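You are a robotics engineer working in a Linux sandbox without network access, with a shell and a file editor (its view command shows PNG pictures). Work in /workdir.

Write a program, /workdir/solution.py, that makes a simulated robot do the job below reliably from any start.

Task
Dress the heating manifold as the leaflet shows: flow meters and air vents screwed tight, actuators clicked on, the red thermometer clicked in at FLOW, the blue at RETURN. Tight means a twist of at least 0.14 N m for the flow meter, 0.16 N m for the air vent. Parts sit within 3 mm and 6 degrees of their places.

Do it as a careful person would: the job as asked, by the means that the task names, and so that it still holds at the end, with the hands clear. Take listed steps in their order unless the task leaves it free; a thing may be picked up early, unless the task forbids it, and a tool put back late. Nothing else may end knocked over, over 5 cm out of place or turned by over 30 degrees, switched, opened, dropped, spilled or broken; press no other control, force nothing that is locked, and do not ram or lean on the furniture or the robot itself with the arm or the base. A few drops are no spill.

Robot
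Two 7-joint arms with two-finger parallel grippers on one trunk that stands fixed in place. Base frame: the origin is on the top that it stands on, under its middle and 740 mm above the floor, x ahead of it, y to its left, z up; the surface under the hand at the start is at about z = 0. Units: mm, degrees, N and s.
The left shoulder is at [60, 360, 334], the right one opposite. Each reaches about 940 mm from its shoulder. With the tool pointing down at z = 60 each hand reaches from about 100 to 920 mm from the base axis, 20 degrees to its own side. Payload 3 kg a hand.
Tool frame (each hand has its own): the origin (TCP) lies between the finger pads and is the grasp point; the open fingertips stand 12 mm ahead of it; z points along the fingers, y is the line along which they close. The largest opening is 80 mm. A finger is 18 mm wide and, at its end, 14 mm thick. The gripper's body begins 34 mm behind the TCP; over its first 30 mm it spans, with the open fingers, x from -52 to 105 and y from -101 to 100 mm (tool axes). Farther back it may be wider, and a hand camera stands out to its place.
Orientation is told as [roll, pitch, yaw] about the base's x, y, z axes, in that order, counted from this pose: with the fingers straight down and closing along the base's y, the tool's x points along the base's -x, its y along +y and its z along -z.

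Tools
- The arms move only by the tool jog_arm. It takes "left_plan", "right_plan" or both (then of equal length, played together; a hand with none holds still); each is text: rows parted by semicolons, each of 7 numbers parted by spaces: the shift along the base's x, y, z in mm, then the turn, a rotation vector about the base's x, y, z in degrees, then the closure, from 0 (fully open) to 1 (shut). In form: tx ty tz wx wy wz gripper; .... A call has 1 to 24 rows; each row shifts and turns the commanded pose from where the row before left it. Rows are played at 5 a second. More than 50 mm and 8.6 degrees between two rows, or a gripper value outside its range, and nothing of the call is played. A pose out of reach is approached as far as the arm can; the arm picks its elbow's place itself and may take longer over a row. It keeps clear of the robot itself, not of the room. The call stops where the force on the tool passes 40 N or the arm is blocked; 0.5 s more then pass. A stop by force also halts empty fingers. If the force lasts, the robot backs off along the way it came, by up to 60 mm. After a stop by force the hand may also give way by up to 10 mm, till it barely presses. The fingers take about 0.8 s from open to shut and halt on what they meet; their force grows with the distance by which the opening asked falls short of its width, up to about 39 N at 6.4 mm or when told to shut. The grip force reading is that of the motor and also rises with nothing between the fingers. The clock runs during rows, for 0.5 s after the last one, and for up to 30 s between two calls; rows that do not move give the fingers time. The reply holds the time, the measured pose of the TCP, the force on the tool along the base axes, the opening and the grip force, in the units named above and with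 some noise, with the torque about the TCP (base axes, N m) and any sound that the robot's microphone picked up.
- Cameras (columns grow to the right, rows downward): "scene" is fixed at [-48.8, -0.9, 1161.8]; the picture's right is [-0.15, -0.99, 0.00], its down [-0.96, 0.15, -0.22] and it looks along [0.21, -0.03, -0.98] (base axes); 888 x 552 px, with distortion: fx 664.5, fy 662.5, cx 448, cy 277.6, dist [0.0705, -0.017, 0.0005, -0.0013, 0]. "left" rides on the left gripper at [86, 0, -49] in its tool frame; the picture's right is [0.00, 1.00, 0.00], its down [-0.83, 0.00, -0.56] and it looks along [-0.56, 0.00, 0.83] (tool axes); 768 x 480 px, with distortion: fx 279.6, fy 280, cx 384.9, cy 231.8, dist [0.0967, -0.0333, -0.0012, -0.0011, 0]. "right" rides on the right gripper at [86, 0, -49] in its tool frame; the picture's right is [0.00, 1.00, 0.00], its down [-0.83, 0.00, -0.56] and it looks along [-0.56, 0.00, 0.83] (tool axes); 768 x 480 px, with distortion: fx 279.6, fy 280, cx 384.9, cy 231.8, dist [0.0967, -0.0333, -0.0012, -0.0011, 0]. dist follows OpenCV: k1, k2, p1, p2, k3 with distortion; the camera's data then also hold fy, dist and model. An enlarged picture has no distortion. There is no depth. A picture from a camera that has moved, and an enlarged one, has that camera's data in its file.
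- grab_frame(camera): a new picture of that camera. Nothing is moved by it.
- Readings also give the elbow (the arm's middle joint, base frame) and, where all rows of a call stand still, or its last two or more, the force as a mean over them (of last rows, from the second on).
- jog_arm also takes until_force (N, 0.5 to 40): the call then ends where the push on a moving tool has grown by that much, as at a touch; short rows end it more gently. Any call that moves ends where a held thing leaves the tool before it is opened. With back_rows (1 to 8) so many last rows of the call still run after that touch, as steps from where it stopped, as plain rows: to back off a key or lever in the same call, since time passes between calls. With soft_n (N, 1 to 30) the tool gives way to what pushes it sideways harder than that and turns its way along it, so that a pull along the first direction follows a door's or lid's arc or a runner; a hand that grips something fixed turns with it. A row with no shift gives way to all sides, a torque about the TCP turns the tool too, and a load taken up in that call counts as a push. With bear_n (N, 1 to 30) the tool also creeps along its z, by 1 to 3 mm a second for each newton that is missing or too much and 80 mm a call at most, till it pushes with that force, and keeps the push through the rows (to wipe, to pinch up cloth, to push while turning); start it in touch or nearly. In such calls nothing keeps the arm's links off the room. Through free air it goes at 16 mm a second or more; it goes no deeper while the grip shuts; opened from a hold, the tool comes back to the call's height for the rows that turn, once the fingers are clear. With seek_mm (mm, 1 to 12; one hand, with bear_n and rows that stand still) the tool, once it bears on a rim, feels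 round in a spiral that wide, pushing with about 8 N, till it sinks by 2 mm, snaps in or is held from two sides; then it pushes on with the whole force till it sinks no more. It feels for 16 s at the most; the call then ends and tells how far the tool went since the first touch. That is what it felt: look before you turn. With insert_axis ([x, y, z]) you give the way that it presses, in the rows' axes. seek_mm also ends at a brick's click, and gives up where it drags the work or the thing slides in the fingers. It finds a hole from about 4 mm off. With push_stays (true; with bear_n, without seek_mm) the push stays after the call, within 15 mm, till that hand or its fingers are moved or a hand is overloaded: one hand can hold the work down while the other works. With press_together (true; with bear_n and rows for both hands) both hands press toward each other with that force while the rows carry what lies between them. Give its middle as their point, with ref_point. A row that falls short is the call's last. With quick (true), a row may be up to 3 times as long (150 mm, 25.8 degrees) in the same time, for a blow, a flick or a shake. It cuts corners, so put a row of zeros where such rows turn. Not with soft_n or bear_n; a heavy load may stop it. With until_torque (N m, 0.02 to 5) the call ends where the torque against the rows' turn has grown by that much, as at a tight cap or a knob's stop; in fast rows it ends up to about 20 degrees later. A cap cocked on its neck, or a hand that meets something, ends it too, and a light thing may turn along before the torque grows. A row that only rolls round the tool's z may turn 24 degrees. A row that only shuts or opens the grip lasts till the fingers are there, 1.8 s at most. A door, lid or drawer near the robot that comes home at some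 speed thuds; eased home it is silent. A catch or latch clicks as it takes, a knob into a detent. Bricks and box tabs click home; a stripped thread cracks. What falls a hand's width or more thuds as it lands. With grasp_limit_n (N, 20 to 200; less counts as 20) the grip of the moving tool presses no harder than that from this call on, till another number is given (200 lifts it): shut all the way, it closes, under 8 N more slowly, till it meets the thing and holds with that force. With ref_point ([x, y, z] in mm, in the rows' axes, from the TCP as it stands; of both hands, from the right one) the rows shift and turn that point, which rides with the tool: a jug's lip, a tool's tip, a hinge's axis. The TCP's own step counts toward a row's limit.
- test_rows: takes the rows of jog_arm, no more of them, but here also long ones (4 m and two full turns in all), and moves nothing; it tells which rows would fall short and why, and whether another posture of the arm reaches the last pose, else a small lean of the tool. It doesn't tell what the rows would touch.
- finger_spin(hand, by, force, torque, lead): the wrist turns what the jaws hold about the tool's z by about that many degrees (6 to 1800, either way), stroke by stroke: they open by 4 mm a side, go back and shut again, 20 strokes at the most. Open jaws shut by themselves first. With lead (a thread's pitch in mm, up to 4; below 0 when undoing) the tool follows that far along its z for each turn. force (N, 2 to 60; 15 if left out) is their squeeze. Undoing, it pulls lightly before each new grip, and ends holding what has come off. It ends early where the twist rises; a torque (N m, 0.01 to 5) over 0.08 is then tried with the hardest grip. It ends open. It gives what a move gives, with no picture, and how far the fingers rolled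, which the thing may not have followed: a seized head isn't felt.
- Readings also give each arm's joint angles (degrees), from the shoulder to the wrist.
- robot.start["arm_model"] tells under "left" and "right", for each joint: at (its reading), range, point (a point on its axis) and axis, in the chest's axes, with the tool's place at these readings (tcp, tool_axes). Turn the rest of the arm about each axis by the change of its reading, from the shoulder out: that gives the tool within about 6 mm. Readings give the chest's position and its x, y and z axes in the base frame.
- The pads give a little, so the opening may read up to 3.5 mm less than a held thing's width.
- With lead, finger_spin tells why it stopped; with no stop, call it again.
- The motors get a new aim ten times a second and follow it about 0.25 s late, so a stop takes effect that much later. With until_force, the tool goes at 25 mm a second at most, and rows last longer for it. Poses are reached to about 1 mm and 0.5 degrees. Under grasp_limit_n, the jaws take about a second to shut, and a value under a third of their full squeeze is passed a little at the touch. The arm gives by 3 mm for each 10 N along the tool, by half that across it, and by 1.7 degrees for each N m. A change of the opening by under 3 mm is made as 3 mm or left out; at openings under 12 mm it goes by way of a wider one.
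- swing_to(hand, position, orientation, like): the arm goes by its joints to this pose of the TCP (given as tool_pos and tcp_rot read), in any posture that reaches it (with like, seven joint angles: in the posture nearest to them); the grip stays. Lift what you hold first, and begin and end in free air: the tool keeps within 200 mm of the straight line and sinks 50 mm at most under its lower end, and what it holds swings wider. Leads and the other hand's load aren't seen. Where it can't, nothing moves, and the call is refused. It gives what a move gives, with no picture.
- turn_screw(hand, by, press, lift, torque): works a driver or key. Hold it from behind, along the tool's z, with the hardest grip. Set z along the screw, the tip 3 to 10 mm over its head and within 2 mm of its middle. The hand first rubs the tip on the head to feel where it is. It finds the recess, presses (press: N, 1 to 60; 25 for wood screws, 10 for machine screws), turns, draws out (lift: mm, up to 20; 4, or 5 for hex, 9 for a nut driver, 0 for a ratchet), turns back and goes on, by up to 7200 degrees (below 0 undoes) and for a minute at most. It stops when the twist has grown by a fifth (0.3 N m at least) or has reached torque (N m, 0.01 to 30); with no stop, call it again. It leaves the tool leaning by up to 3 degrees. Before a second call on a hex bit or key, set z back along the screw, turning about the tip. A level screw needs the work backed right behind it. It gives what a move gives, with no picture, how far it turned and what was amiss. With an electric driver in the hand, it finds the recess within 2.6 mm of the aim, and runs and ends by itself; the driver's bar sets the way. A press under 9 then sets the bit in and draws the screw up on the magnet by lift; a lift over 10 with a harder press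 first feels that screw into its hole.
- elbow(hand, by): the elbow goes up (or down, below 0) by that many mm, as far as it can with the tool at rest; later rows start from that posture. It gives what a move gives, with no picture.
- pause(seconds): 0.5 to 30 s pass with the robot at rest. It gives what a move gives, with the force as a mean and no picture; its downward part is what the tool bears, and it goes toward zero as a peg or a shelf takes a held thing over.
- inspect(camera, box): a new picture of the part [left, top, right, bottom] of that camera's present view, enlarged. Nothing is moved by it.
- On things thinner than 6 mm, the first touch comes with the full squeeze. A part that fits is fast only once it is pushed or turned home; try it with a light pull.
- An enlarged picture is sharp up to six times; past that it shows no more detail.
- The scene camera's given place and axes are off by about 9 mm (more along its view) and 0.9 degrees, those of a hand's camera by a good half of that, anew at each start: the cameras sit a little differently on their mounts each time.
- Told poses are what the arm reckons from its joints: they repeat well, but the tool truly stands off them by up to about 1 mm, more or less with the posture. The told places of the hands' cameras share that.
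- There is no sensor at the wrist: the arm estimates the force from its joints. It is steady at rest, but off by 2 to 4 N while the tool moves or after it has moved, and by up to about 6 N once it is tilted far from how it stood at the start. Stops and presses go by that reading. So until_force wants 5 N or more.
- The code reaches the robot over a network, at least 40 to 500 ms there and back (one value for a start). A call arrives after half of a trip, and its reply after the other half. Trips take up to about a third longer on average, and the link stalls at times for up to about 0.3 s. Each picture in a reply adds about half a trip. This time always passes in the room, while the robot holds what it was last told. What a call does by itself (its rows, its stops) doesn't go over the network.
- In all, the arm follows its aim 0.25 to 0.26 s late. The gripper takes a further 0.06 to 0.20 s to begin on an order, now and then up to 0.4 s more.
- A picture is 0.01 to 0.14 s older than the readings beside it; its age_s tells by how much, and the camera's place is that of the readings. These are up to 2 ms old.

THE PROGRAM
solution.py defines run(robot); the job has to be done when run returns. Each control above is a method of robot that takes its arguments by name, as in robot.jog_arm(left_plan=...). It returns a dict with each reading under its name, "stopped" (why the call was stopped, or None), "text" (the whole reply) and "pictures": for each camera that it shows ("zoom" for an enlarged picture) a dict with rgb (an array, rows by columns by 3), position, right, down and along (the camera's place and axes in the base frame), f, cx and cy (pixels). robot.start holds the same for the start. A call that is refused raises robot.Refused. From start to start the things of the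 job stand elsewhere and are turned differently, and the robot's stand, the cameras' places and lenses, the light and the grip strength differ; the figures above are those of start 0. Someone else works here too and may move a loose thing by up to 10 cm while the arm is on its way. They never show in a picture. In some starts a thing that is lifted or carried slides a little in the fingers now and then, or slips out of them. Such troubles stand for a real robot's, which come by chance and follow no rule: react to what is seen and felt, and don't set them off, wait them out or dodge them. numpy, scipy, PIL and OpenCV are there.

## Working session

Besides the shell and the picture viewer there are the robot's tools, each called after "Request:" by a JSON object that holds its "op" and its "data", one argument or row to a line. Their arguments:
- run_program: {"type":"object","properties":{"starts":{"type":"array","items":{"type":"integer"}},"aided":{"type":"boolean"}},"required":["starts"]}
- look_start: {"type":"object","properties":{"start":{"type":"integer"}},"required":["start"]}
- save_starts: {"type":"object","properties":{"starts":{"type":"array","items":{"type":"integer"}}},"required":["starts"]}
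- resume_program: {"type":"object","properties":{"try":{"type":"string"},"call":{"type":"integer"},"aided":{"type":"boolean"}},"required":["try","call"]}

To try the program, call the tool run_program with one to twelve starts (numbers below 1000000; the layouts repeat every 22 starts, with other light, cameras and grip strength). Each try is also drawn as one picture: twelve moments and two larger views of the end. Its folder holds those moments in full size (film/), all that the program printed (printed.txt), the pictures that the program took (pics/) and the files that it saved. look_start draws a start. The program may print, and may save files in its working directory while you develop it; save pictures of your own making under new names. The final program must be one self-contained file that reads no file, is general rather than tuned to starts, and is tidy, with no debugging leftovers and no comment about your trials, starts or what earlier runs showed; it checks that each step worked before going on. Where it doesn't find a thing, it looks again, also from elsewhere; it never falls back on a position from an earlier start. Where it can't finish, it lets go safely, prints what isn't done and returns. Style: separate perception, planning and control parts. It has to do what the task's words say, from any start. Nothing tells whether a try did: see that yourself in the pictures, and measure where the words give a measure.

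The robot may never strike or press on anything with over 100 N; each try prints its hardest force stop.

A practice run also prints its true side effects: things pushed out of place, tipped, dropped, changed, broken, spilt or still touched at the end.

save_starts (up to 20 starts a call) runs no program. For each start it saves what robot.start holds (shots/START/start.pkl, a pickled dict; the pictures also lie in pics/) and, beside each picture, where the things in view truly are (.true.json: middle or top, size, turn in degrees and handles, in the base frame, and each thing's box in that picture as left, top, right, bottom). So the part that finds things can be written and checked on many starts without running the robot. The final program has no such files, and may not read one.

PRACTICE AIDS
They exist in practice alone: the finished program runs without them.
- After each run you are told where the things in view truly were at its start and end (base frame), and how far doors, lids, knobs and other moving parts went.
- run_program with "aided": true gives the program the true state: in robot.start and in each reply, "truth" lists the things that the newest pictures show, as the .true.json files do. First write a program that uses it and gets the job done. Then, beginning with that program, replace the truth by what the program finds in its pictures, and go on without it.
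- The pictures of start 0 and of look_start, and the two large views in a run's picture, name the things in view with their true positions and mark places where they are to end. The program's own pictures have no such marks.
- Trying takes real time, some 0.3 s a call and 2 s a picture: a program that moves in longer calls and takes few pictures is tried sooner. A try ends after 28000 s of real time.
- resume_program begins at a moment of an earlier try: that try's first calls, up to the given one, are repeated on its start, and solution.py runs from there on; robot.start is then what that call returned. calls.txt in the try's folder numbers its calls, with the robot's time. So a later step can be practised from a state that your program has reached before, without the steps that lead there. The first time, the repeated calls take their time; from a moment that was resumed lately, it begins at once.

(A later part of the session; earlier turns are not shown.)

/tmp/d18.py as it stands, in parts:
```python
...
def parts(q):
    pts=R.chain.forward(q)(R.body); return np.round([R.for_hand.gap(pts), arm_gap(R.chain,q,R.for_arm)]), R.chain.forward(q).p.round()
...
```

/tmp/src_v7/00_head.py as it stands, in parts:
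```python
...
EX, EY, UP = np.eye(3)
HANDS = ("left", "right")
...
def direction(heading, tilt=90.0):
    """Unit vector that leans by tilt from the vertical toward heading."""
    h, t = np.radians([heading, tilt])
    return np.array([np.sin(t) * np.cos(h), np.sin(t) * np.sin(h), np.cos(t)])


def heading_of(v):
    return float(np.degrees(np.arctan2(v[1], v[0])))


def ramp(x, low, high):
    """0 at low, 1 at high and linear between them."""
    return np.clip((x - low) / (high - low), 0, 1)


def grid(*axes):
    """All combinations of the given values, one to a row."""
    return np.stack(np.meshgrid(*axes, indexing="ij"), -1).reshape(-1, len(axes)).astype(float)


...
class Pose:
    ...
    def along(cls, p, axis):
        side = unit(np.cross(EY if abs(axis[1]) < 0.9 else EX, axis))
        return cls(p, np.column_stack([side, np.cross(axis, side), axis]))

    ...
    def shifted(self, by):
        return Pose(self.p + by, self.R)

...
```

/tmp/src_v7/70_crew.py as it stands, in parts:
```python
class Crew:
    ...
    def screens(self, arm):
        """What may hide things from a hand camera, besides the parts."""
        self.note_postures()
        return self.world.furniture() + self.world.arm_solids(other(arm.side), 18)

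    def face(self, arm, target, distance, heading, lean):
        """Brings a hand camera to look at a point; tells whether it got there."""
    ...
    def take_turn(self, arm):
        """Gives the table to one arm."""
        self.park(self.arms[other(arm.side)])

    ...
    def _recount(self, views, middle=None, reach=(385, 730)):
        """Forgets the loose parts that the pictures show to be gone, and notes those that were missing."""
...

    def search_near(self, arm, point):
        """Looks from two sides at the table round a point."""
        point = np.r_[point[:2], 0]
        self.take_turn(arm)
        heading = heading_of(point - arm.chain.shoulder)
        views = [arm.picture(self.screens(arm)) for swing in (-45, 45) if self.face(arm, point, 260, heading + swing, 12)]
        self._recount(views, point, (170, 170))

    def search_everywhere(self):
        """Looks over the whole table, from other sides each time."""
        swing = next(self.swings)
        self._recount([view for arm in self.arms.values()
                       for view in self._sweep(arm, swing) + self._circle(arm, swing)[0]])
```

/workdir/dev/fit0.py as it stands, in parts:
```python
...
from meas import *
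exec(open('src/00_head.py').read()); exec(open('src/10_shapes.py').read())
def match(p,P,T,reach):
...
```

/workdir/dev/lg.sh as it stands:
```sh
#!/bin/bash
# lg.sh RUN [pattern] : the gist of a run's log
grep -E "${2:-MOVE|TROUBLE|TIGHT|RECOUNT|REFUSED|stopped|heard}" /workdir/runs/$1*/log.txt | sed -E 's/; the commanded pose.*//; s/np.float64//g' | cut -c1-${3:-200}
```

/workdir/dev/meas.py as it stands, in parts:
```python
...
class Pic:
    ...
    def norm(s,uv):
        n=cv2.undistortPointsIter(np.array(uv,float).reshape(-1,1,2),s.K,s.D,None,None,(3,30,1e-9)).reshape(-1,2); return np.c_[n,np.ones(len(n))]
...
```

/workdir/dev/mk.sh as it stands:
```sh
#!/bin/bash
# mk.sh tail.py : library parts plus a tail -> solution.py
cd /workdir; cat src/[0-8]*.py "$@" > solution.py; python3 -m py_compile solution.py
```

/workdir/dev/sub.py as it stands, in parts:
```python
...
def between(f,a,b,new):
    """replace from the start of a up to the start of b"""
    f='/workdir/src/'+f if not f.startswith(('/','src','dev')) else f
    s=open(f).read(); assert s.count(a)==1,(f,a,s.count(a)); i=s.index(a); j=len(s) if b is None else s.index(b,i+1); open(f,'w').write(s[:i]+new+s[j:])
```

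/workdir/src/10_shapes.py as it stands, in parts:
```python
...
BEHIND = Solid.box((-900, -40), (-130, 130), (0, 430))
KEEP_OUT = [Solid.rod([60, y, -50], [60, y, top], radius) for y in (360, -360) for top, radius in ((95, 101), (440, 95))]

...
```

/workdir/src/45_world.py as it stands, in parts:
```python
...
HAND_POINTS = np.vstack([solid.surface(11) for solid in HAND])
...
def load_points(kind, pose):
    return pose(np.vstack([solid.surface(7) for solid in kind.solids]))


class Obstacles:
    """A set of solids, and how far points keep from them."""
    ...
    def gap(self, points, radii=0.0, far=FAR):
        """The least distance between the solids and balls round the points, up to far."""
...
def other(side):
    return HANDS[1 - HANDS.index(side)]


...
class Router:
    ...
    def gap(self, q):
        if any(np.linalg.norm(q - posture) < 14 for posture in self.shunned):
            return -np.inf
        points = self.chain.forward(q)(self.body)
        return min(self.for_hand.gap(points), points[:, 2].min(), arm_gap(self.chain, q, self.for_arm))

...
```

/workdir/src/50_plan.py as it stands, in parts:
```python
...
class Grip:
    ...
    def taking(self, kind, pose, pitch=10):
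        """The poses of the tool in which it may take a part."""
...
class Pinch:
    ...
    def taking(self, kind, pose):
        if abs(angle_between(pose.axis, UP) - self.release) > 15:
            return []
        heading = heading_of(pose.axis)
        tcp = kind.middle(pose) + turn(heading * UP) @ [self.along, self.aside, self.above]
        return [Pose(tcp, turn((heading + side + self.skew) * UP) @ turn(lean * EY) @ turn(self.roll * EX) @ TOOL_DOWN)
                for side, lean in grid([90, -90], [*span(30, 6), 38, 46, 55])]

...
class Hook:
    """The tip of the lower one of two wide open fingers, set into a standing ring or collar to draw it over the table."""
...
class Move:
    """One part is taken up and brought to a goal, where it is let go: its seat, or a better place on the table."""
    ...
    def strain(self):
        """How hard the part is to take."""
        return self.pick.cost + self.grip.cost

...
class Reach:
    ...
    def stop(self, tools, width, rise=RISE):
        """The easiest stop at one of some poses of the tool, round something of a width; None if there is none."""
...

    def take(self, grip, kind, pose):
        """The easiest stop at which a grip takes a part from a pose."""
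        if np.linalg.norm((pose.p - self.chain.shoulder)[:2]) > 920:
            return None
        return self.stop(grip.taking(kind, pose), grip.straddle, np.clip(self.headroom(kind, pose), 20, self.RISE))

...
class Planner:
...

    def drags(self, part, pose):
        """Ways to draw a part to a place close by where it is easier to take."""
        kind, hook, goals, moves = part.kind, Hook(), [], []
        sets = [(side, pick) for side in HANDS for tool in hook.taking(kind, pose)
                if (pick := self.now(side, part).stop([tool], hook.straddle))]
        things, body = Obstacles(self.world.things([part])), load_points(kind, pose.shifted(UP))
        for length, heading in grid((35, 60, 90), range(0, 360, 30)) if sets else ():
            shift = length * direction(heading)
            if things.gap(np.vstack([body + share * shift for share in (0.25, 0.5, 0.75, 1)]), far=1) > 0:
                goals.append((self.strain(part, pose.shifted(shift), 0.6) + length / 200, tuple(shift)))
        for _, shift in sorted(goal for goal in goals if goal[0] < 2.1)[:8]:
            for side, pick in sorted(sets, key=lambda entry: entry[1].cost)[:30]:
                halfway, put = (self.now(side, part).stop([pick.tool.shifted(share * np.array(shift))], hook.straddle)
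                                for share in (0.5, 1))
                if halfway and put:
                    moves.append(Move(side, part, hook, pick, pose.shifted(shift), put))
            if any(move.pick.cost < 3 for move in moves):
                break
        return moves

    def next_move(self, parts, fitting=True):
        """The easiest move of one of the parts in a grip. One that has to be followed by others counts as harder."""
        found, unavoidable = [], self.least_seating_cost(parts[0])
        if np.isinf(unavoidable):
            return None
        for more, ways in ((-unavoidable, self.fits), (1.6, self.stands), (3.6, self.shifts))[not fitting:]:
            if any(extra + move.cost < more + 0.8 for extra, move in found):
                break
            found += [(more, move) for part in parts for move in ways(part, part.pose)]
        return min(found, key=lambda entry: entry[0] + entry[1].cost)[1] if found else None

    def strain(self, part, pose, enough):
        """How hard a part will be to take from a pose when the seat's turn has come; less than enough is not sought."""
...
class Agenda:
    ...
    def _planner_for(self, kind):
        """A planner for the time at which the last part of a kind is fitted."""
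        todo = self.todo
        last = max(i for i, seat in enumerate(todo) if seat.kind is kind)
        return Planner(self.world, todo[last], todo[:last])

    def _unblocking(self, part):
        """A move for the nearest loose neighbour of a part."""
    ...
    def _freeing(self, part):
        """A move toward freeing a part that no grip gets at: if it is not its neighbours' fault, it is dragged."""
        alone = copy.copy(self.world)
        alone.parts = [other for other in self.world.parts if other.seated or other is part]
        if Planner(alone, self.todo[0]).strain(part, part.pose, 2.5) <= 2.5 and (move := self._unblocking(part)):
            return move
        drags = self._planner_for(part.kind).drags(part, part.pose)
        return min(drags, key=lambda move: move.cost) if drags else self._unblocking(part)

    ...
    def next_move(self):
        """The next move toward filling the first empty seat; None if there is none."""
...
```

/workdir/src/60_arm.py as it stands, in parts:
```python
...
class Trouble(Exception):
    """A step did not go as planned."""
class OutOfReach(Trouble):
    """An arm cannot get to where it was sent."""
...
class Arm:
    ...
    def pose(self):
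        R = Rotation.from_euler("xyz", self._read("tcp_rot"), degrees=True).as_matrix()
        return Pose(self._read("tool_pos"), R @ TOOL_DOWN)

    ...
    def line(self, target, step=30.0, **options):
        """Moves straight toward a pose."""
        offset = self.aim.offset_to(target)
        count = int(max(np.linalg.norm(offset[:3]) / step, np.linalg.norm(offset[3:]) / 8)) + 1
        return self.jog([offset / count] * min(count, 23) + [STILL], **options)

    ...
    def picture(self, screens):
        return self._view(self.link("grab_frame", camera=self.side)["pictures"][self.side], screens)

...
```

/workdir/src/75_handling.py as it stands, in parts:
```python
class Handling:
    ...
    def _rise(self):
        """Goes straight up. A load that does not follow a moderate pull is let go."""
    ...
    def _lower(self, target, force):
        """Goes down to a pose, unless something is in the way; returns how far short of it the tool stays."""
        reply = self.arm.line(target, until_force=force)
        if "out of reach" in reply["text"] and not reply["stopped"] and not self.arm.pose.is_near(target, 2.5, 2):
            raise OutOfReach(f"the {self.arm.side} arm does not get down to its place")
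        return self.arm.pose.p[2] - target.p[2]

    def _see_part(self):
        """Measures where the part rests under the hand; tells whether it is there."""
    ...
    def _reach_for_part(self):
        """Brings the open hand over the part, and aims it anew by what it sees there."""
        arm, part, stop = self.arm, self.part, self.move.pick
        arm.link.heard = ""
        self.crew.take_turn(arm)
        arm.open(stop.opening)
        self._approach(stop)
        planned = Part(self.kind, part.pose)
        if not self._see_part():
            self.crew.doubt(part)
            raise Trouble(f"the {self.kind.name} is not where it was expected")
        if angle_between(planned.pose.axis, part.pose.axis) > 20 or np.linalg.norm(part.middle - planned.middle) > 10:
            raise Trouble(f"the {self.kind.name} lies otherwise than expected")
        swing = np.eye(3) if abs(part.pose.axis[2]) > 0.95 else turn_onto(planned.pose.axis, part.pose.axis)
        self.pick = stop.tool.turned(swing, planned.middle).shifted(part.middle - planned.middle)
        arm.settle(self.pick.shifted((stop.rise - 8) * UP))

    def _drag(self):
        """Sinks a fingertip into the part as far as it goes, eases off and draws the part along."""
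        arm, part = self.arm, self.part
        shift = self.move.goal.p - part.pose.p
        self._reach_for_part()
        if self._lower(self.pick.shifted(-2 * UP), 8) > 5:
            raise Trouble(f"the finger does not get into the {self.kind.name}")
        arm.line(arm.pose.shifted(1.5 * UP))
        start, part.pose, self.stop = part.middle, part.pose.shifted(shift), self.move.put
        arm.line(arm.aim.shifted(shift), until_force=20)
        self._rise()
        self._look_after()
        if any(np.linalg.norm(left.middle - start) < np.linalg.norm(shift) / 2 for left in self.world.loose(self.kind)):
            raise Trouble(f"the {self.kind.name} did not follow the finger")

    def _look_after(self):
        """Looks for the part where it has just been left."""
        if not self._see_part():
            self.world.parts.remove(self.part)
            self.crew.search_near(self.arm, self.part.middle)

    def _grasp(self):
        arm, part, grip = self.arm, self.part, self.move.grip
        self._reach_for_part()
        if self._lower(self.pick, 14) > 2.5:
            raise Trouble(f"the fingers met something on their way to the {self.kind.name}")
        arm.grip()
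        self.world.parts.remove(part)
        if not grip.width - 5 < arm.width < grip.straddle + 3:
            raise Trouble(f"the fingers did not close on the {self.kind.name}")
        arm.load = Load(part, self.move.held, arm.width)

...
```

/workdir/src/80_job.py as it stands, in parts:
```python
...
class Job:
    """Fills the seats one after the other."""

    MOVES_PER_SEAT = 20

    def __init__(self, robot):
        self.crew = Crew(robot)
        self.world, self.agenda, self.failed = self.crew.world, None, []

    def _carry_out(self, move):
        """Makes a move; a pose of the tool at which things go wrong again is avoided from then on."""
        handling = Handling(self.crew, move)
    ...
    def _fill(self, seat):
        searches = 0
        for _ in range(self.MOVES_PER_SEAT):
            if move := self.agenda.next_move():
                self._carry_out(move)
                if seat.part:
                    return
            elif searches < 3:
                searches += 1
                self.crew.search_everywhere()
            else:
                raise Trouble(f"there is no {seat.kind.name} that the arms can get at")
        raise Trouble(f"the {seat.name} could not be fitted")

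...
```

```bash
cd /workdir && cp -r src /tmp/src_v8 && python - <<'E'
import sys; sys.path.insert(0,'dev'); from sub import *
sub('src/10_shapes.py','((95, 101), (440, 95))','((175, 101), (440, 95))')
sub('src/50_plan.py','''    def take(self, grip, kind, pose):''','''    def narrowness(self, tool, way):
        """Grows as the body of the hand passes close to something on a straight way from a pose."""
        hand = np.vstack([tool(HAND_POINTS) + share * way for share in np.linspace(0, 1, 12)])
        return 3 * ramp(self.for_hand.gap(hand, far=8), 8, 1)

    def take(self, grip, kind, pose):''')
between('src/50_plan.py','    def drags(self, part, pose):','    def next_move(self, parts, fitting=True):','''    def _better_places(self, part):
        """Short, free shifts over the table after which a part is easy to take, the best first."""
        things, body, found = Obstacles(self.world.things([part])), load_points(part.kind, part.pose.shifted(UP)), []
        for length, heading in grid((35, 60, 90), range(0, 360, 30)):
            shift = length * direction(heading)
            if things.gap(np.vstack([body + share * shift for share in (0.25, 0.5, 0.75, 1)]), far=1) > 0:
                found.append((self.strain(part, part.pose.shifted(shift), 0.6) + length / 200, shift))
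        return [shift for strain, shift in sorted(found, key=lambda entry: entry[0]) if strain < 2.1]

    def drag(self, part):
        """The easiest way to draw a part to a better place; None if there is none."""
        hook, picks, moves = Hook(), [], []
        for side, tool in itertools.product(HANDS, hook.taking(part.kind, part.pose)):
            if pick := self.now(side, part).stop([tool], hook.straddle):
                picks.append((pick.cost + self.now(side, part).narrowness(tool, pick.rise * UP), side, pick))
        for shift in self._better_places(part) if picks else ():
            for cost, side, pick in sorted(picks, key=lambda entry: entry[0])[:16]:
                reach = self.now(side, part)
                halfway, put = (reach.stop([pick.tool.shifted(share * shift)], hook.straddle) for share in (0.5, 1))
                if halfway and put:
                    moves.append((cost + put.cost + reach.narrowness(pick.tool, shift),
                                  Move(side, part, hook, pick, part.pose.shifted(shift), put)))
            if len(moves) > 30:
                break
        return min(moves, key=lambda entry: entry[0])[1] if moves else None

''')
sub('src/50_plan.py','''        drags = self._planner_for(part.kind).drags(part, part.pose)
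        return min(drags, key=lambda move: move.cost) if drags else self._unblocking(part)''','''        return self._planner_for(part.kind).drag(part) or self._unblocking(part)''')
between('src/75_handling.py','    def _drag(self):','    def _grasp(self):','''    def _drag(self):
        """Sinks a fingertip into the part as far as it goes, eases off and draws the part along."""
        arm, part = self.arm, self.part
        shift = self.move.goal.p - part.pose.p
        self._reach_for_part()
        if self._lower(self.pick.shifted(-2 * UP), 8) > 5:
            raise OutOfReach(f"the finger does not get into the {self.kind.name}")
        arm.line(arm.pose.shifted(1.5 * UP))
        start = arm.pose.p
        arm.line(arm.aim.shifted(shift), until_force=20)
        drawn = (arm.pose.p - start) * [1, 1, 0]
        part.pose = part.pose.shifted(drawn)
        self._rise()
        if not self._see_part():
            self.world.parts.remove(part)
            raise Trouble(f"the {self.kind.name} did not follow the finger")
        if np.linalg.norm(drawn) < np.linalg.norm(shift) / 2:
            raise OutOfReach(f"the {arm.side} arm cannot draw the {self.kind.name} along")

''')
sub('src/75_handling.py','''        self._look_after()

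    def _see_seat''','''        if not self._see_part():
            self.world.parts.remove(self.part)
            self.crew.search_near(self.arm, self.part.middle)

    def _see_seat''')
between('src/70_crew.py','    def search_near(self, arm, point):','    def search_everywhere(self):','''    def search_near(self, first, point):
        """Looks from two sides at the table round a point; if need be from farther off, or with the other arm."""
        point = np.r_[point[:2], 0]
        for arm, distance in itertools.product((first, self.arms[other(first.side)]), (260, 400)):
            self.take_turn(arm)
            heading = heading_of(point - arm.chain.shoulder)
            if views := [arm.picture(self.screens(arm)) for swing in (-45, 45)
                         if self.face(arm, point, distance, heading + swing, 12)]:
                self._recount(views, point, (170, 170))
                return

''')
sub('src/80_job.py','MOVES_PER_SEAT = 20','MOVES_PER_SEAT = 30')
sub('src/80_job.py','''                searches += 1
''','''                searches += 1
                self.world.barred, self.failed = {side: [] for side in HANDS}, []
''')
E
cat dev/eval_plan.py; cat dev/steps.py
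```

```text
exec(open('/workdir/dev/off.py').read())
from multiprocessing import Pool
def world_of(f):
    D=pickle.load(open(f,'rb')); s=start(D['start']%22)
    w=World({h:Chain(s['arm_model'][h],Pose(s['chest position'],np.transpose(s['chest axes']))) for h in HANDS})
    w.manifold=Manifold(Pose(*D['manifold'])); w.leaflet=Pose(*D['leaflet']); w.surveyed=True; w.joints={h:w.parked(h) for h in HANDS}
    w.parts=[Part([k for k in KINDS if k.name==n][0],Pose(p,R)) for n,p,R in D['parts']]
    for p in w.parts:
        t=p.kind.settled(angle_between(p.pose.axis,UP))
        if not 20<t<70: p.pose=p.kind.resting(w.manifold.ground(p.middle),heading_of(p.pose.axis),t)
    return w
def show(w,mv,routes=True):
    c=max(mv.pick.cost,mv.put.cost); sd=mv.side; k=mv.part.kind; g=mv.grip; rs=[]; was=mv.part.pose.p
    w.joints[other(sd)]=w.parked(other(sd))
    if routes:
        r1=Router(w,sd,hand_points(round(mv.pick.opening))).route(w.joints[sd],mv.pick.joints); w.parts.remove(mv.part)
        r2=1 if isinstance(g,Hook) else Router(w,sd,np.vstack([hand_points(g.width),load_points(k,mv.held)])).route(mv.pick.joints,mv.put.joints); w.joints[sd]=mv.put.joints; w.parts.append(mv.part)
    mv.part.pose=mv.goal if mv.seat or isinstance(g,Hook) else k.resting(w.manifold.ground(k.middle(mv.goal)),heading_of(mv.goal.axis),k.settled(g.release)); mv.part.seated=bool(mv.seat)
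    if mv.seat: mv.seat.part=mv.part; mv.part.pose=mv.seat.pose
    if routes: rs=r1,r2,Router(w,sd,hand_points(round(mv.put.opening))).route(w.joints[sd],w.parked(sd))
    gs='DRAG%s'%(mv.goal.p-was)[:2].round() if isinstance(g,Hook) else f'P{g.above:g}' if isinstance(g,Pinch) else (f'{g.tilt:g}' if g.tilt else '')+(f's{g.skew:g}' if g.skew else '')+(f'r{g.roll:g}' if g.roll else '')
    return ' '+sd[0].upper()+(k.name.split()[-1][0] if k not in DIALS else 'T')+('' if mv.seat else '^' if mv.goal.axis[2]>.8 else '~')+gs+(f'({mv.pick.cost:.1f},{mv.put.cost:.1f})' if c>1.5 else '')+''.join(f'!R{i}' for i,r in enumerate(rs,1) if r is None)
def desc(L): return str([(p.middle.round().astype(int).tolist()[:2],round(heading_of(p.pose.axis)),round(angle_between(p.pose.axis,UP))) for p in L])
def one(f):
    w=world_of(f); o=os.path.basename(f)[:-4]+': '; t0=time.time(); worst=0; A=Agenda(w); n=0
    while A.todo and n<45:
        n+=1; t=time.time(); mv=A.next_move(); worst=max(worst,time.time()-t)
        if mv is None:
            seat=A.todo[0]; o+=f' **NO {seat.name} '+desc(w.loose(seat.kind))
            for p in w.loose(seat.kind): w.parts.remove(p)
            for s in A.todo:
                if s.kind is seat.kind: s.part=Part(s.kind,s.pose,True); w.parts.append(s.part)
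        else: o+=show(w,mv)
    return o+f'  [{n} moves {time.time()-t0:.0f}s max {worst:.0f}s]'
if __name__=='__main__':
    fs=sorted(glob.glob('/workdir/dev/worlds/*.pkl'),key=lambda f:int(os.path.basename(f)[:-4]))
    with Pool(2) as p:
        for o in p.imap(one,[f for f in fs if len(sys.argv)<2 or os.path.basename(f)[:-4] in sys.argv]): print(o,flush=True)
# steps.py LAYOUT [N]: the plan, move by move
exec(open('/workdir/dev/eval_plan.py').read().split("if __name__")[0])
w=world_of(f'/workdir/dev/worlds/{sys.argv[1]}.pkl'); A=Agenda(w)
for i in range(int(sys.argv[2]) if len(sys.argv)>2 else 45):
    if not A.todo: break
    t=time.time(); mv=A.next_move(); t1=time.time()
    if not mv: print('none',t1-t); break
    print(sys.argv[1],mv.part.middle.round(),'->',mv.goal.p.round(),show(w,mv),round(t1-t),round(time.time()-t1),flush=True)
```

```bash
cd /workdir && export OMP_NUM_THREADS=1 OPENBLAS_NUM_THREADS=1; ls dev/worlds; timeout 570 python dev/eval_plan.py 1 4 5 11 13 23 26 27 33 35
```

```text
0.pkl
1.pkl
10.pkl
11.pkl
12.pkl
13.pkl
14.pkl
15.pkl
16.pkl
17.pkl
18.pkl
19.pkl
2.pkl
20.pkl
21.pkl
3.pkl
4.pkl
5.pkl
6.pkl
7.pkl
8.pkl
9.pkl
1:  Rc^15(1.6,0.1) Lr^DRAG[-17.  30.](4.1,3.3) La^-25 Lr^-25 Lm Rm^72 Rm Lm^72 Lm Rm~P9 Rm^72 Lm Lv Lv Lc Rc Rc Rc^55(1.6,0.5) Lc LT LT Lr Rr^15 Lr Rr^55 Lr Rr^-15 Lr La Ra^35 La Ra^70 La Ra~P-6 Ra^70 La  [36 moves 107s max 11s]
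4:  Lr^25 Lr^DRAG[ 18. -30.](3.7,3.3) Rr^55 Rm Lm Rm^72 Rm Lm^67 Lm Lv Lv Rc Rc Lc(1.9,0.4) Lc^25 Lc RT RT Rr Lr Lr Rr^ Lr Ra^70 Ra Ra^70 Ra La^70(1.9,0.4) La Ra~90 Ra^70 La  [32 moves 55s max 10s]
5:  Rm~P9 RT~P27 Lr^(1.8,0.1) La~P-6 Rm Lm^72 Rm Lm^72 Lm Rm^72 Rm Lv Lv~-70s-20 Rv^70 Lv Rc(1.6,0.5) Lc^55 Lc Rc^15 Rc Rc^DRAG[ 30. -18.](4.1,3.0) Lc^55 Lc RT15 LT Rr Lr Rr Rr^55 Lr La La^63 La La^70 La Ra^70r-15(1.6,0.1) La  [37 moves 67s max 16s]
11:  Rc^DRAG[  0. -35.](3.0,2.6) Rv~90r12 Rm Rm^72 Rm Lm~-90 Lm^72 Lm Rm^72 Rm Rv^70 Rv Rv~P9 Rv^70 Rv Rc Rc^15 Rc Lc^55 Lc Rc^-25 Rc LT RT Rr Lr Lr^-15 Lr Lr^DRAG[18. 30.](4.8,4.3) Rr^55 Rr Ra Ra^70 Ra Ra^70 Ra Ra^70r15(2.0,0.4) Ra  [38 moves 72s max 17s]
13:  Rm^ RT~P27 Lr^DRAG[ 0. 90.](2.9,2.4) Rm Lm~-90 Lm^72 Lm Rm~90 Lm^72 Lm Rm~-90 Rm^72 Rm Lv Lv~-90r12 Lv^70 Lv Lc Rc Lc Rc(1.6,0.6) LT RT25 Lr Lr Rr^25 Lr Rr^15 Lr La Ra^70 Ra Ra^70r-15 La Ra~-90 Ra^70 La  [37 moves 72s max 10s]
```

```bash
cd /workdir && dev/mk.sh dev/log.py dev/t_job.py && ls dev/hook.py
```

```text
ls: cannot access 'dev/hook.py': No such file or directory
```

Request:
{"op": "run_program", "data": {
  "starts": [92,99,93,101,111]
}}

```text
start 92: the program ran to its end; ended at 2097 s after 903 calls; force stops 0; side effects: none; picture: runs/055_start92/film.png
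truly, at the start (base frame, mm): adapter ring middle [231.0, -421.0, 6.0], turned -19.0 degrees; locking collar middle [336.0, 186.0, 8.0], turned 21.0 degrees; adapter ring middle [463.0, -316.0, 6.0], turned -49.0 degrees; locking collar middle [307.0, 307.0, 8.0], turned -20.0 degrees; adapter ring middle [567.0, -500.0, 6.0], turned -11.0 degrees; flow meter middle [361.0, 110.0, 28.0], turned -102.0 degrees; valve actuator middle [325.0, -392.0, 21.0], turned 142.0 degrees; valve actuator middle [290.0, -547.0, 21.0], turned 30.0 degrees; flow meter middle [498.0, 76.0, 28.0], turned -121.0 degrees; valve actuator middle [418.0, -389.0, 21.0], turned -150.0 degrees; flow meter middle [262.0, 145.0, 11.0], turned -121.0 degrees; valve actuator middle [431.0, -516.0, 21.0], turned -72.0 degrees; air vent middle [477.0, -208.0, 27.0], turned -98.0 degrees; red thermometer middle [465.0, -93.0, 22.0], turned -90.0 degrees; air vent middle [465.0, -260.0, 27.0], turned -90.0 degrees; blue thermometer middle [465.0, -17.0, 22.0], turned -90.0 degrees
truly, at the end (base frame, mm): locking collar middle [375.0, -215.0, 74.0], turned -86.0 degrees; adapter ring middle [285.0, -115.0, 72.0], turned -88.0 degrees; locking collar middle [375.0, -115.0, 74.0], turned 39.0 degrees; adapter ring middle [285.0, -65.0, 72.0], turned 61.0 degrees; locking collar middle [375.0, -65.0, 74.0], turned -61.0 degrees; adapter ring middle [285.0, -166.0, 72.0], turned -101.0 degrees; locking collar middle [375.0, -164.0, 74.0], turned 150.0 degrees; adapter ring middle [181.0, -340.0, 6.0], turned -76.0 degrees; flow meter middle [375.0, -115.0, 94.0], turned -102.0 degrees; valve actuator middle [325.0, -392.0, 21.0], turned 142.0 degrees; flow meter middle [375.0, -165.0, 94.0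], turned -74.0 degrees; valve actuator middle [290.0, -547.0, 21.0], turned 30.0 degrees; flow meter middle [375.0, -65.0, 94.0], turned 173.0 degrees; valve actuator middle [418.0, -389.0, 21.0], turned -150.0 degrees; flow meter middle [375.0, -215.0, 94.0], turned -19.0 degrees; valve actuator middle [431.0, -516.0, 21.0], turned -72.0 degrees
Trying again: the finger does not get into the adapter ring.
Trying again: the finger does not get into the adapter ring.
Trying again: the finger does not get into the adapter ring.
Giving up there is no adapter ring that the arms can get at
Not done: adapter ring 4, actuator 1, actuator 2, actuator 3, actuator 4.
calls 896 t 2096.9 cpu 420

start 99: the program ran to its end; ended at 2347 s after 1052 calls; force stops 1, the hardest at 40 N; side effects: none; picture: runs/055_start99/film.png
truly, at the start (base frame, mm): locking collar middle [181.0, -11.0, 8.0], turned 3.0 degrees; locking collar middle [121.0, 207.0, 8.0], turned 51.0 degrees; adapter ring middle [216.0, -161.0, 6.0], turned -106.0 degrees; locking collar middle [177.0, 63.0, 8.0], turned -129.0 degrees; locking collar middle [161.0, 296.0, 8.0], turned -64.0 degrees; adapter ring middle [394.0, -272.0, 6.0], turned -7.0 degrees; flow meter middle [329.0, 342.0, 11.0], turned -25.0 degrees; valve actuator middle [345.0, -192.0, 21.0], turned 117.0 degrees; flow meter middle [496.0, 338.0, 11.0], turned -146.0 degrees; valve actuator middle [359.0, -341.0, 21.0], turned 47.0 degrees; flow meter middle [451.0, 275.0, 11.0], turned -8.0 degrees; valve actuator middle [424.0, -199.0, 27.0], turned -122.0 degrees; flow meter middle [391.0, 361.0, 28.0], turned -122.0 degrees; valve actuator middle [518.0, -226.0, 21.0], turned 13.0 degrees; air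 vent middle [470.0, -44.0, 16.0], turned -161.0 degrees; red thermometer middle [465.0, 107.0, 22.0], turned -90.0 degrees
truly, at the end (base frame, mm): locking collar middle [374.0, 135.0, 74.0], turned 22.0 degrees; locking collar middle [375.0, 35.0, 74.0], turned 41.0 degrees; adapter ring middle [285.0, 85.0, 72.0], turned -46.0 degrees; locking collar middle [375.0, 85.0, 74.0], turned 89.0 degrees; locking collar middle [375.0, -15.0, 74.0], turned 22.0 degrees; adapter ring middle [285.0, 135.0, 72.0], turned 22.0 degrees; flow meter middle [375.0, -15.0, 94.0], turned -174.0 degrees; valve actuator middle [285.0, -15.0, 93.0], turned 5.0 degrees; flow meter middle [375.0, 85.0, 94.0], turned 86.0 degrees; valve actuator middle [285.0, 85.0, 93.0], turned 113.0 degrees; flow meter middle [375.0, 35.0, 94.0], turned -27.0 degrees; valve actuator middle [285.0, 135.0, 93.0], turned -74.0 degrees; flow meter middle [375.0, 135.0, 94.0], turned -129.0 degrees; valve actuator middle [285.0, 35.0, 93.0], turned 29.0 degrees; air vent middle [375.0, -80.0, 93.0], turned 95.0 degrees; red thermometer middle [375.0, 204.0, 84.0], turned -12.0 degrees
Trying again: the air vent lies otherwise than expected.
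The manifold is dressed.
calls 1051 t 2346.5 cpu 196

start 93: the program ran to its end; ended at 2390 s after 1124 calls; force stops 0; side effects: none; picture: runs/055_start93/film.png
truly, at the start (base frame, mm): locking collar middle [77.0, 241.0, 8.0], turned 19.0 degrees; adapter ring middle [190.0, -63.0, 6.0], turned 35.0 degrees; locking collar middle [214.0, 336.0, 8.0], turned -160.0 degrees; adapter ring middle [213.0, -248.0, 6.0], turned 145.0 degrees; locking collar middle [561.0, 159.0, 8.0], turned -147.0 degrees; adapter ring middle [454.0, -497.0, 6.0], turned 129.0 degrees; locking collar middle [174.0, 107.0, 8.0], turned 153.0 degrees; flow meter middle [365.0, 119.0, 11.0], turned -28.0 degrees; valve actuator middle [236.0, -361.0, 21.0], turned 171.0 degrees; flow meter middle [363.0, 265.0, 11.0], turned 68.0 degrees; valve actuator middle [328.0, -356.0, 21.0], turned -165.0 degrees; flow meter middle [336.0, 192.0, 28.0], turned -56.0 degrees; valve actuator middle [411.0, -312.0, 27.0], turned -90.0 degrees; flow meter middle [548.0, 230.0, 11.0], turned 148.0 degrees; valve actuator middle [333.0, -519.0, 21.0], turned 109.0 degrees; air vent middle [487.0, -130.0, 27.0], turned -85.0 degrees
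truly, at the end (base frame, mm): locking collar middle [375.0, -165.0, 74.0], turned 9.0 degrees; locking collar middle [375.0, -65.0, 74.0], turned 79.0 degrees; locking collar middle [375.0, -116.0, 74.0], turned 110.0 degrees; adapter ring middle [285.0, -15.0, 72.0], turned -110.0 degrees; locking collar middle [374.0, -16.0, 74.0], turned -88.0 degrees; flow meter middle [375.0, -115.0, 94.0], turned -22.0 degrees; valve actuator middle [285.0, -65.0, 93.0], turned -50.0 degrees; flow meter middle [375.0, -65.0, 94.0], turned 9.0 degrees; valve actuator middle [285.0, -115.0, 93.0], turned -56.0 degrees; flow meter middle [375.0, -15.0, 94.0], turned -62.0 degrees; valve actuator middle [285.0, -15.0, 93.0], turned -114.0 degrees; flow meter middle [375.0, -165.0, 94.0], turned -82.0 degrees; valve actuator middle [285.0, -165.0, 93.0], turned 31.0 degrees; air vent middle [375.0, -230.0, 93.0], turned 160.0 degrees; red thermometer middle [375.0, 54.0, 84.0], turned -157.0 degrees; air vent middle [285.0, -230.0, 93.0], turned 143.0 degrees
Trying again: the red thermometer slipped out of the fingers.
Trying again: the fingers did not close on the red thermometer.
Trying again: the red thermometer slipped out of the fingers.
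Trying again: the red thermometer slipped out of the fingers.
Trying again: the red thermometer slipped out of the fingers.
The manifold is dressed.
calls 1122 t 2390.2 cpu 186

start 101: the program ran to its end; ended at 2301 s after 1103 calls; force stops 0; side effects: none; picture: runs/055_start101/film.png
truly, at the start (base frame, mm): locking collar middle [519.0, 155.0, 8.0], turned 54.0 degrees; adapter ring middle [190.0, -126.0, 6.0], turned -121.0 degrees; locking collar middle [166.0, 118.0, 8.0], turned 14.0 degrees; adapter ring middle [350.0, -395.0, 6.0], turned -12.0 degrees; locking collar middle [139.0, 29.0, 8.0], turned -14.0 degrees; adapter ring middle [183.0, -284.0, 6.0], turned -168.0 degrees; locking collar middle [326.0, 249.0, 8.0], turned -135.0 degrees; adapter ring middle [236.0, -554.0, 6.0], turned -62.0 degrees; flow meter middle [442.0, 90.0, 28.0], turned -93.0 degrees; valve actuator middle [290.0, -395.0, 27.0], turned -88.0 degrees; flow meter middle [290.0, 137.0, 11.0], turned 134.0 degrees; valve actuator middle [348.0, -497.0, 21.0], turned -158.0 degrees; flow meter middle [379.0, 132.0, 11.0], turned -95.0 degrees; valve actuator middle [582.0, -438.0, 21.0], turned 128.0 degrees; flow meter middle [446.0, 231.0, 11.0], turned -53.0 degrees; valve actuator middle [452.0, -492.0, 21.0], turned -74.0 degrees
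truly, at the end (base frame, mm): locking collar middle [375.0, -65.0, 74.0], turned 54.0 degrees; adapter ring middle [285.0, -65.0, 72.0], turned 115.0 degrees; locking collar middle [375.0, -165.0, 74.0], turned 120.0 degrees; adapter ring middle [285.0, -165.0, 72.0], turned 28.0 degrees; locking collar middle [375.0, -216.0, 74.0], turned -84.0 degrees; adapter ring middle [285.0, -116.0, 72.0], turned 156.0 degrees; locking collar middle [375.0, -114.0, 74.0], turned -117.0 degrees; adapter ring middle [285.0, -215.0, 72.0], turned -43.0 degrees; flow meter middle [375.0, -65.0, 94.0], turned -100.0 degrees; valve actuator middle [285.0, -65.0, 93.0], turned -111.0 degrees; flow meter middle [375.0, -215.0, 94.0], turned 52.0 degrees; valve actuator middle [285.0, -165.0, 93.0], turned -10.0 degrees; flow meter middle [375.0, -115.0, 94.0], turned -50.0 degrees; valve actuator middle [285.0, -215.0, 93.0], turned 20.0 degrees; flow meter middle [375.0, -165.0, 94.0], turned -32.0 degrees; valve actuator middle [285.0, -115.0, 93.0], turned 92.0 degrees
Trying again: the locking collar slipped out of the fingers.
Trying again: the fingers did not close on the locking collar.
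Trying again: the adapter ring slipped out of the fingers.
The manifold is dressed.
calls 1103 t 2301.3 cpu 193

start 111: the program ran to its end; ended at 2499 s after 1094 calls; force stops 0; side effects: none; picture: runs/055_start111/film.png
truly, at the start (base frame, mm): locking collar middle [25.0, 125.0, 8.0], turned -104.0 degrees; adapter ring middle [82.0, -138.0, 6.0], turned 173.0 degrees; locking collar middle [465.0, 212.0, 8.0], turned 6.0 degrees; adapter ring middle [122.0, -250.0, 6.0], turned -98.0 degrees; locking collar middle [139.0, -134.0, 8.0], turned 20.0 degrees; locking collar middle [338.0, 180.0, 8.0], turned 162.0 degrees; adapter ring middle [379.0, -490.0, 6.0], turned -24.0 degrees; flow meter middle [294.0, 88.0, 28.0], turned -110.0 degrees; valve actuator middle [216.0, -391.0, 27.0], turned -85.0 degrees; flow meter middle [257.0, 192.0, 11.0], turned 107.0 degrees; valve actuator middle [292.0, -433.0, 27.0], turned -96.0 degrees; flow meter middle [227.0, 86.0, 11.0], turned 178.0 degrees; valve actuator middle [381.0, -388.0, 21.0], turned -18.0 degrees; flow meter middle [354.0, 107.0, 11.0], turned 92.0 degrees; valve actuator middle [503.0, -399.0, 21.0], turned 28.0 degrees; air vent middle [404.0, -194.0, 27.0], turned -75.0 degrees
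truly, at the end (base frame, mm): locking collar middle [325.0, -215.0, 74.0], turned -124.0 degrees; locking collar middle [325.0, -65.0, 74.0], turned -114.0 degrees; adapter ring middle [235.0, -66.0, 72.0], turned 140.0 degrees; locking collar middle [325.0, -166.0, 74.0], turned 22.0 degrees; locking collar middle [325.0, -116.0, 74.0], turned -179.0 degrees; flow meter middle [325.0, -65.0, 94.0], turned -157.0 degrees; valve actuator middle [235.0, -65.0, 93.0], turned 122.0 degrees; flow meter middle [325.0, -115.0, 94.0], turned -77.0 degrees; valve actuator middle [235.0, -115.0, 93.0], turned -102.0 degrees; flow meter middle [325.0, -215.0, 94.0], turned 32.0 degrees; valve actuator middle [235.0, -165.0, 93.0], turned 13.0 degrees; flow meter middle [325.0, -165.0, 94.0], turned 158.0 degrees; valve actuator middle [235.0, -215.0, 93.0], turned 20.0 degrees; air vent middle [325.0, -280.0, 93.0], turned -38.0 degrees; red thermometer middle [325.0, 4.0, 84.0], turned -54.0 degrees; air vent middle [235.0, -280.0, 93.0], turned -14.0 degrees
Trying again: the flow meter slipped out of the fingers.
The manifold is dressed.
calls 1091 t 2499.2 cpu 238
```

```bash
cd /workdir && grep -n -A16 "hook" runs/055_start92/log.txt | sed -E 's/; the commanded pose.*//' | grep -v "swing_to\|REFUSED" | cut -c1-230 | head -60; dev/lg.sh 055_start93 "MOVE|TROUBLE|RECOUNT" 190 | grep -v "swing_to was" | head -50
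```

```text
60:[75] MOVE adapter ring ^ left hook [ 179.4 -341.2    5.5] tilt 0 -> [ 196.9 -371.5    5.5] cost 3.7 3.3 cpu 95
61-[76]   jog_arm l  t=131 [482.4 250.5  81.4] F [ 0.2 -2.2 -2.8] w 80.0 q7 6.9 T -0.29 
65-[80]   jog_arm l  t=138 [ 213.4 -372.8   89. ] F [0.3 0.1 0.4] w 80.0 q7 76.6 T -0.17 
66-[81]   locate_resting adapter ring d=[ 2.3 -0.4  0. ] ang=0.0 s=0.89
67-[82]   jog_arm l  t=139 [ 216.4 -373.2   80.9] F [-0.8 -1.1  0.5] w 80.0 q7 76.1 T 0.03 
68-[83] * jog_arm l {'until_force': 8} t=142 [ 215.8 -373.4   37.1] F [-2.  -1.5  3.7] w 80.0 q7 74.1 T -0.16 stopped in row 2 (left hand): the force on the tool changed by as much as was asked
69-[83] TROUBLE the finger does not get into the adapter ring
70-[84]   jog_arm l  t=143 [ 216.6 -373.1   89.3] F [ 0.6 -0.3 -0.9] w 80.0 q7 76.4 T -0.2 
74-[88]   jog_arm l  t=152 [ 298.9 -245.9  274.1] F [-1.8  0.6  0.8] w 80.0 q7 -55.7 T 0.01 
76-[91]   jog_arm l  t=154 [ 299.  -245.9  274.3] F [-1.8  0.6  0.8] w 80.0 q7 -55.8 T 0.01 
--
78:[92] MOVE adapter ring ^ left hook [ 181.6 -341.6    5.5] tilt 0 -> [ 211.9 -359.1    5.5] cost 3.8 3.0 cpu 105
79-[93]   jog_arm l  t=164 [ 298.9 -245.9  274.3] F [-1.7  0.5  0.9] w 80.0 q7 -55.8 T 0.01 
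88-[96]   jog_arm l  t=169 [ 210.2 -374.1  118.8] F [-0.6  0.6 -1.2] w 80.0 q7 -106.8 T -0.08 
93-[97]   jog_arm l  t=170 [ 208.6 -375.6  108. ] F [ 0.6 -0.6  0.5] w 80.0 q7 -108.9 T -0.06 
--
112:[111] MOVE adapter ring ^ right hook [ 181.1 -341.9    5.5] tilt 0 -> [ 211.4 -359.4    5.5] cost 5.0 4.1 cpu 116
115-[114]   jog_arm r  t=200 [ 385.7 -331.7  915.4] F [-1.4 -0.4 -1.3] w 80.0 q7 -90.1 T -0.12 
119-[118]   jog_arm r  t=207 [ 206.9 -379.9   92.1] F [ 2.2 -0.2  0.6] w 80.0 q7 17.4 T 0.07 
120-[119]   locate_resting adapter ring d=[-1.   1.1  0. ] ang=0.0 s=0.70
121-[120]   jog_arm r  t=209 [ 205.2 -379.    83.5] F [ 0.6 -0.8  1.3] w 80.0 q7 19.8 T 0.12 
122-[121] * jog_arm r {'until_force': 8} t=211 [ 205.4 -379.7   40.6] F [ 0.7 -0.2 -0.5] w 80.0 q7 29.3 T -0.03 stopped in row 2 (right hand): the force on the tool changed by as much as was asked
123-[121] TROUBLE the finger does not get into the adapter ring
124-[122]   jog_arm r  t=212 [ 205.4 -379.2   92.2] F [ 0.8 -1.  -1. ] w 80.0 q7 18.2 T 0.08 
[50] RECOUNT gone [] new 20 missing [] cpu 74
[50] MOVE flow meter ~ right pinch9.0 [364.2 118.7  11. ] tilt 97 -> [ 580. -450.   11.] cost 0.7 0.3 cpu 82
[70] MOVE adapter ring ^ left h9.5 t0 s0 r0 [ 212.7 -247.2    5.5] tilt 0 -> [480.  400.    5.5] cost 1.8 0.1 cpu 83
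[92] MOVE actuator ~ left h36 t-110 s20 r0 [ 236.4 -361.1   20.5] tilt 90 -> [430.  550.   20.5] cost 0.9 0.6 cpu 97
[115] MOVE air vent ~ left h28 t110 s0 r0 [ 466.9 -206.6   16. ] tilt 90 -> [580. 500.  16.] cost 1.0 0.6 cpu 102
[139] MOVE flow meter 1 right h44 t0 s0 r0 [334.9 191.6  28. ] tilt 0 -> [374.5 -14.9  94.5] cost 0.1 0.1 cpu 103
[190] MOVE flow meter ^ left h42 t72 s0 r0 [362.3 264.6  11. ] tilt 97 -> [380. 250.  28.] cost 0.5 0.1 cpu 106
[210] MOVE flow meter 2 right h44 t0 s0 r0 [380.2 251.1  28. ] tilt 0 -> [374.5 -64.9  94.5] cost 0.1 0.1 cpu 108
[261] MOVE flow meter ^ right h42 t72 s0 r0 [ 579.4 -451.    11. ] tilt 97 -> [ 530. -400.   28.] cost 0.4 0.4 cpu 110
[285] MOVE flow meter 3 right h44 t0 s0 r0 [ 530.4 -400.6   28. ] tilt 0 -> [ 374.5 -114.9   94.5] cost 0.1 0.0 cpu 112
[334] MOVE flow meter ^ left h42 t72 s0 r0 [547.2 230.2  11. ] tilt 97 -> [430. 250.  28.] cost 0.6 0.3 cpu 114
[360] MOVE flow meter 4 left h44 t0 s0 r0 [429.5 250.1  28. ] tilt 0 -> [ 374.5 -164.9   94.5] cost 0.1 0.0 cpu 115
[410] MOVE air vent at FLOW left h37 t0 s0 r0 [ 485.9 -130.5   27. ] tilt 0 -> [ 374.5 -229.9   93.5] cost 0.5 0.1 cpu 117
[457] MOVE air vent ^ left h34 t70 s0 r0 [580.5 498.4  16. ] tilt 90 -> [580. 500.  27.] cost 0.8 0.4 cpu 118
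[480] MOVE air vent at RETURN left h37 t0 s0 r0 [580.7 499.7  27. ] tilt 0 -> [ 284.5 -229.9   93.5] cost 0.0 0.1 cpu 120
[531] MOVE locking collar 1 right h20 t0 s0 r0 [174.2 107.2   8. ] tilt 0 -> [374.5 -14.9  79.5] cost 1.6 0.5 cpu 122
[554] MOVE locking collar ^ left h16.3 t55 s0 r0 [213.  335.6   8. ] tilt 0 -> [430. 250.   8.] cost 0.1 0.1 cpu 125
[572] MOVE locking collar 2 left h20 t0 s0 r0 [431.  250.1   8. ] tilt 0 -> [374.5 -64.9  79.5] cost 0.1 0.4 cpu 127
[593] MOVE locking collar ^ right h12 t15 s0 r0 [560.4 158.2   8. ] tilt 0 -> [280. 250.   8.] cost 0.2 0.2 cpu 130
[617] MOVE locking collar 3 right h20 t0 s0 r0 [280.6 250.4   8. ] tilt 0 -> [ 374.5 -114.9   79.5] cost 0.2 0.5 cpu 132
[636] MOVE locking collar ^ left h14.3 t55 s0 r0 [ 76.  240.6   8. ] tilt 0 -> [480. 250.   8.] cost 3.5 0.3 cpu 134
[657] MOVE locking collar 4 left h20 t0 s0 r0 [479.9 249.6   8. ] tilt 0 -> [ 374.5 -164.9   79.5] cost 0.1 0.4 cpu 135
[678] MOVE red thermometer ~ left pinch27.0 [454.9 -72.5  13. ] tilt 47 -> [480.  250.   13.6] cost 0.7 0.3 cpu 137
[686] TROUBLE the red thermometer slipped out of the fingers
[696] RECOUNT gone [] new [('red thermometer', [456.0, -102.0, 12.0], 48)] missing [] cpu 138
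[696] MOVE red thermometer ~ left pinch27.0 [ 455.7 -102.4   11.9] tilt 48 -> [480.  250.   13.6] cost 0.3 0.3 cpu 139
[704] TROUBLE the fingers did not close on the red thermometer
[714] RECOUNT gone [] new [('red thermometer', [456.0, -136.0, 11.0], 47)] missing [] cpu 140
[714] MOVE red thermometer ~ left pinch27.0 [ 456.4 -136.2   11.4] tilt 47 -> [480.  250.   13.6] cost 0.4 0.3 cpu 141
[723] TROUBLE the red thermometer slipped out of the fingers
[733] RECOUNT gone [] new [('red thermometer', [457.0, -161.0, 11.0], 48)] missing [] cpu 143
[733] MOVE red thermometer ~ left pinch27.0 [ 457.  -161.3   11.3] tilt 48 -> [480.  250.   13.6] cost 0.5 0.3 cpu 143
[742] TROUBLE the red thermometer slipped out of the fingers
[752] RECOUNT gone [] new [('red thermometer', [458.0, -188.0, 12.0], 48)] missing [] cpu 145
[752] MOVE red thermometer ~ left pinch27.0 [ 458.1 -188.1   11.7] tilt 48 -> [480.  250.   13.6] cost 0.6 0.3 cpu 145
[761] TROUBLE the red thermometer slipped out of the fingers
[771] RECOUNT gone [] new [('red thermometer', [461.0, -228.0, 11.0], 47)] missing [] cpu 147
[771] MOVE red thermometer ~ left pinch24.5 [ 460.7 -227.8   11.2] tilt 47 -> [480.  250.   13.6] cost 0.6 0.3 cpu 147
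[790] MOVE red thermometer at FLOW left h25 t60 s0 r0 [497.6 252.3  20. ] tilt 90 -> [374.5  54.1  84.1] cost 0.2 0.3 cpu 149
[811] MOVE blue thermometer at RETURN left h28 t0 s0 r0 [464.4  32.7  22. ] tilt 0 -> [284.5  54.1  84.1] cost 0.6 0.1 cpu 151
[833] MOVE adapter ring 1 right h14 t0 s0 r0 [ 453.6 -495.9    5.5] tilt 0 -> [284.5 -14.9  72. ] cost 0.0 0.5 cpu 153
[855] MOVE adapter ring 2 left h14 t0 s0 r0 [480.  399.6   5.5] tilt 0 -> [284.5 -64.9  72. ] cost 0.1 0.7 cpu 154
[878] MOVE adapter ring 3 right h14 t0 s0 r0 [190.1 -62.3   5.5] tilt 0 -> [ 284.5 -114.9   72. ] cost 0.9 1.3 cpu 156
[899] MOVE adapter ring ^ right h16.3 t55 s0 r0 [ 123.5 -490.7    5.5] tilt 0 -> [380.  250.    5.5] cost 0.3 0.6 cpu 162
[924] MOVE adapter ring 4 left h14 t0 s0 r0 [380.1 250.5   5.5] tilt 0 -> [ 284.5 -164.9   72. ] cost 0.3 0.7 cpu 163
[947] MOVE actuator 1 left h38 t0 s0 r0 [ 410.3 -311.2   26.5] tilt 0 -> [284.5 -14.9  93. ] cost 0.1 0.1 cpu 165
[972] MOVE actuator ^ left h35 t70 s0 r0 [427.3 546.2  20.5] tilt 90 -> [480.  500.   26.5] cost 0.2 0.2 cpu 167
[993] MOVE actuator 2 left h38 t0 s0 r0 [479.8 499.6  26.5] tilt 0 -> [284.5 -64.9  93. ] cost 0.0 0.0 cpu 169
[1019] MOVE actuator ^ left h35 t70 s0 r0 [ 328.1 -355.9   20.5] tilt 90 -> [480.  250.   26.5] cost 1.3 0.4 cpu 173
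[1043] MOVE actuator 3 left h38 t0 s0 r0 [480.2 249.7  26.5] tilt 0 -> [ 284.5 -114.9   93. ] cost 0.1 0.0 cpu 176
```

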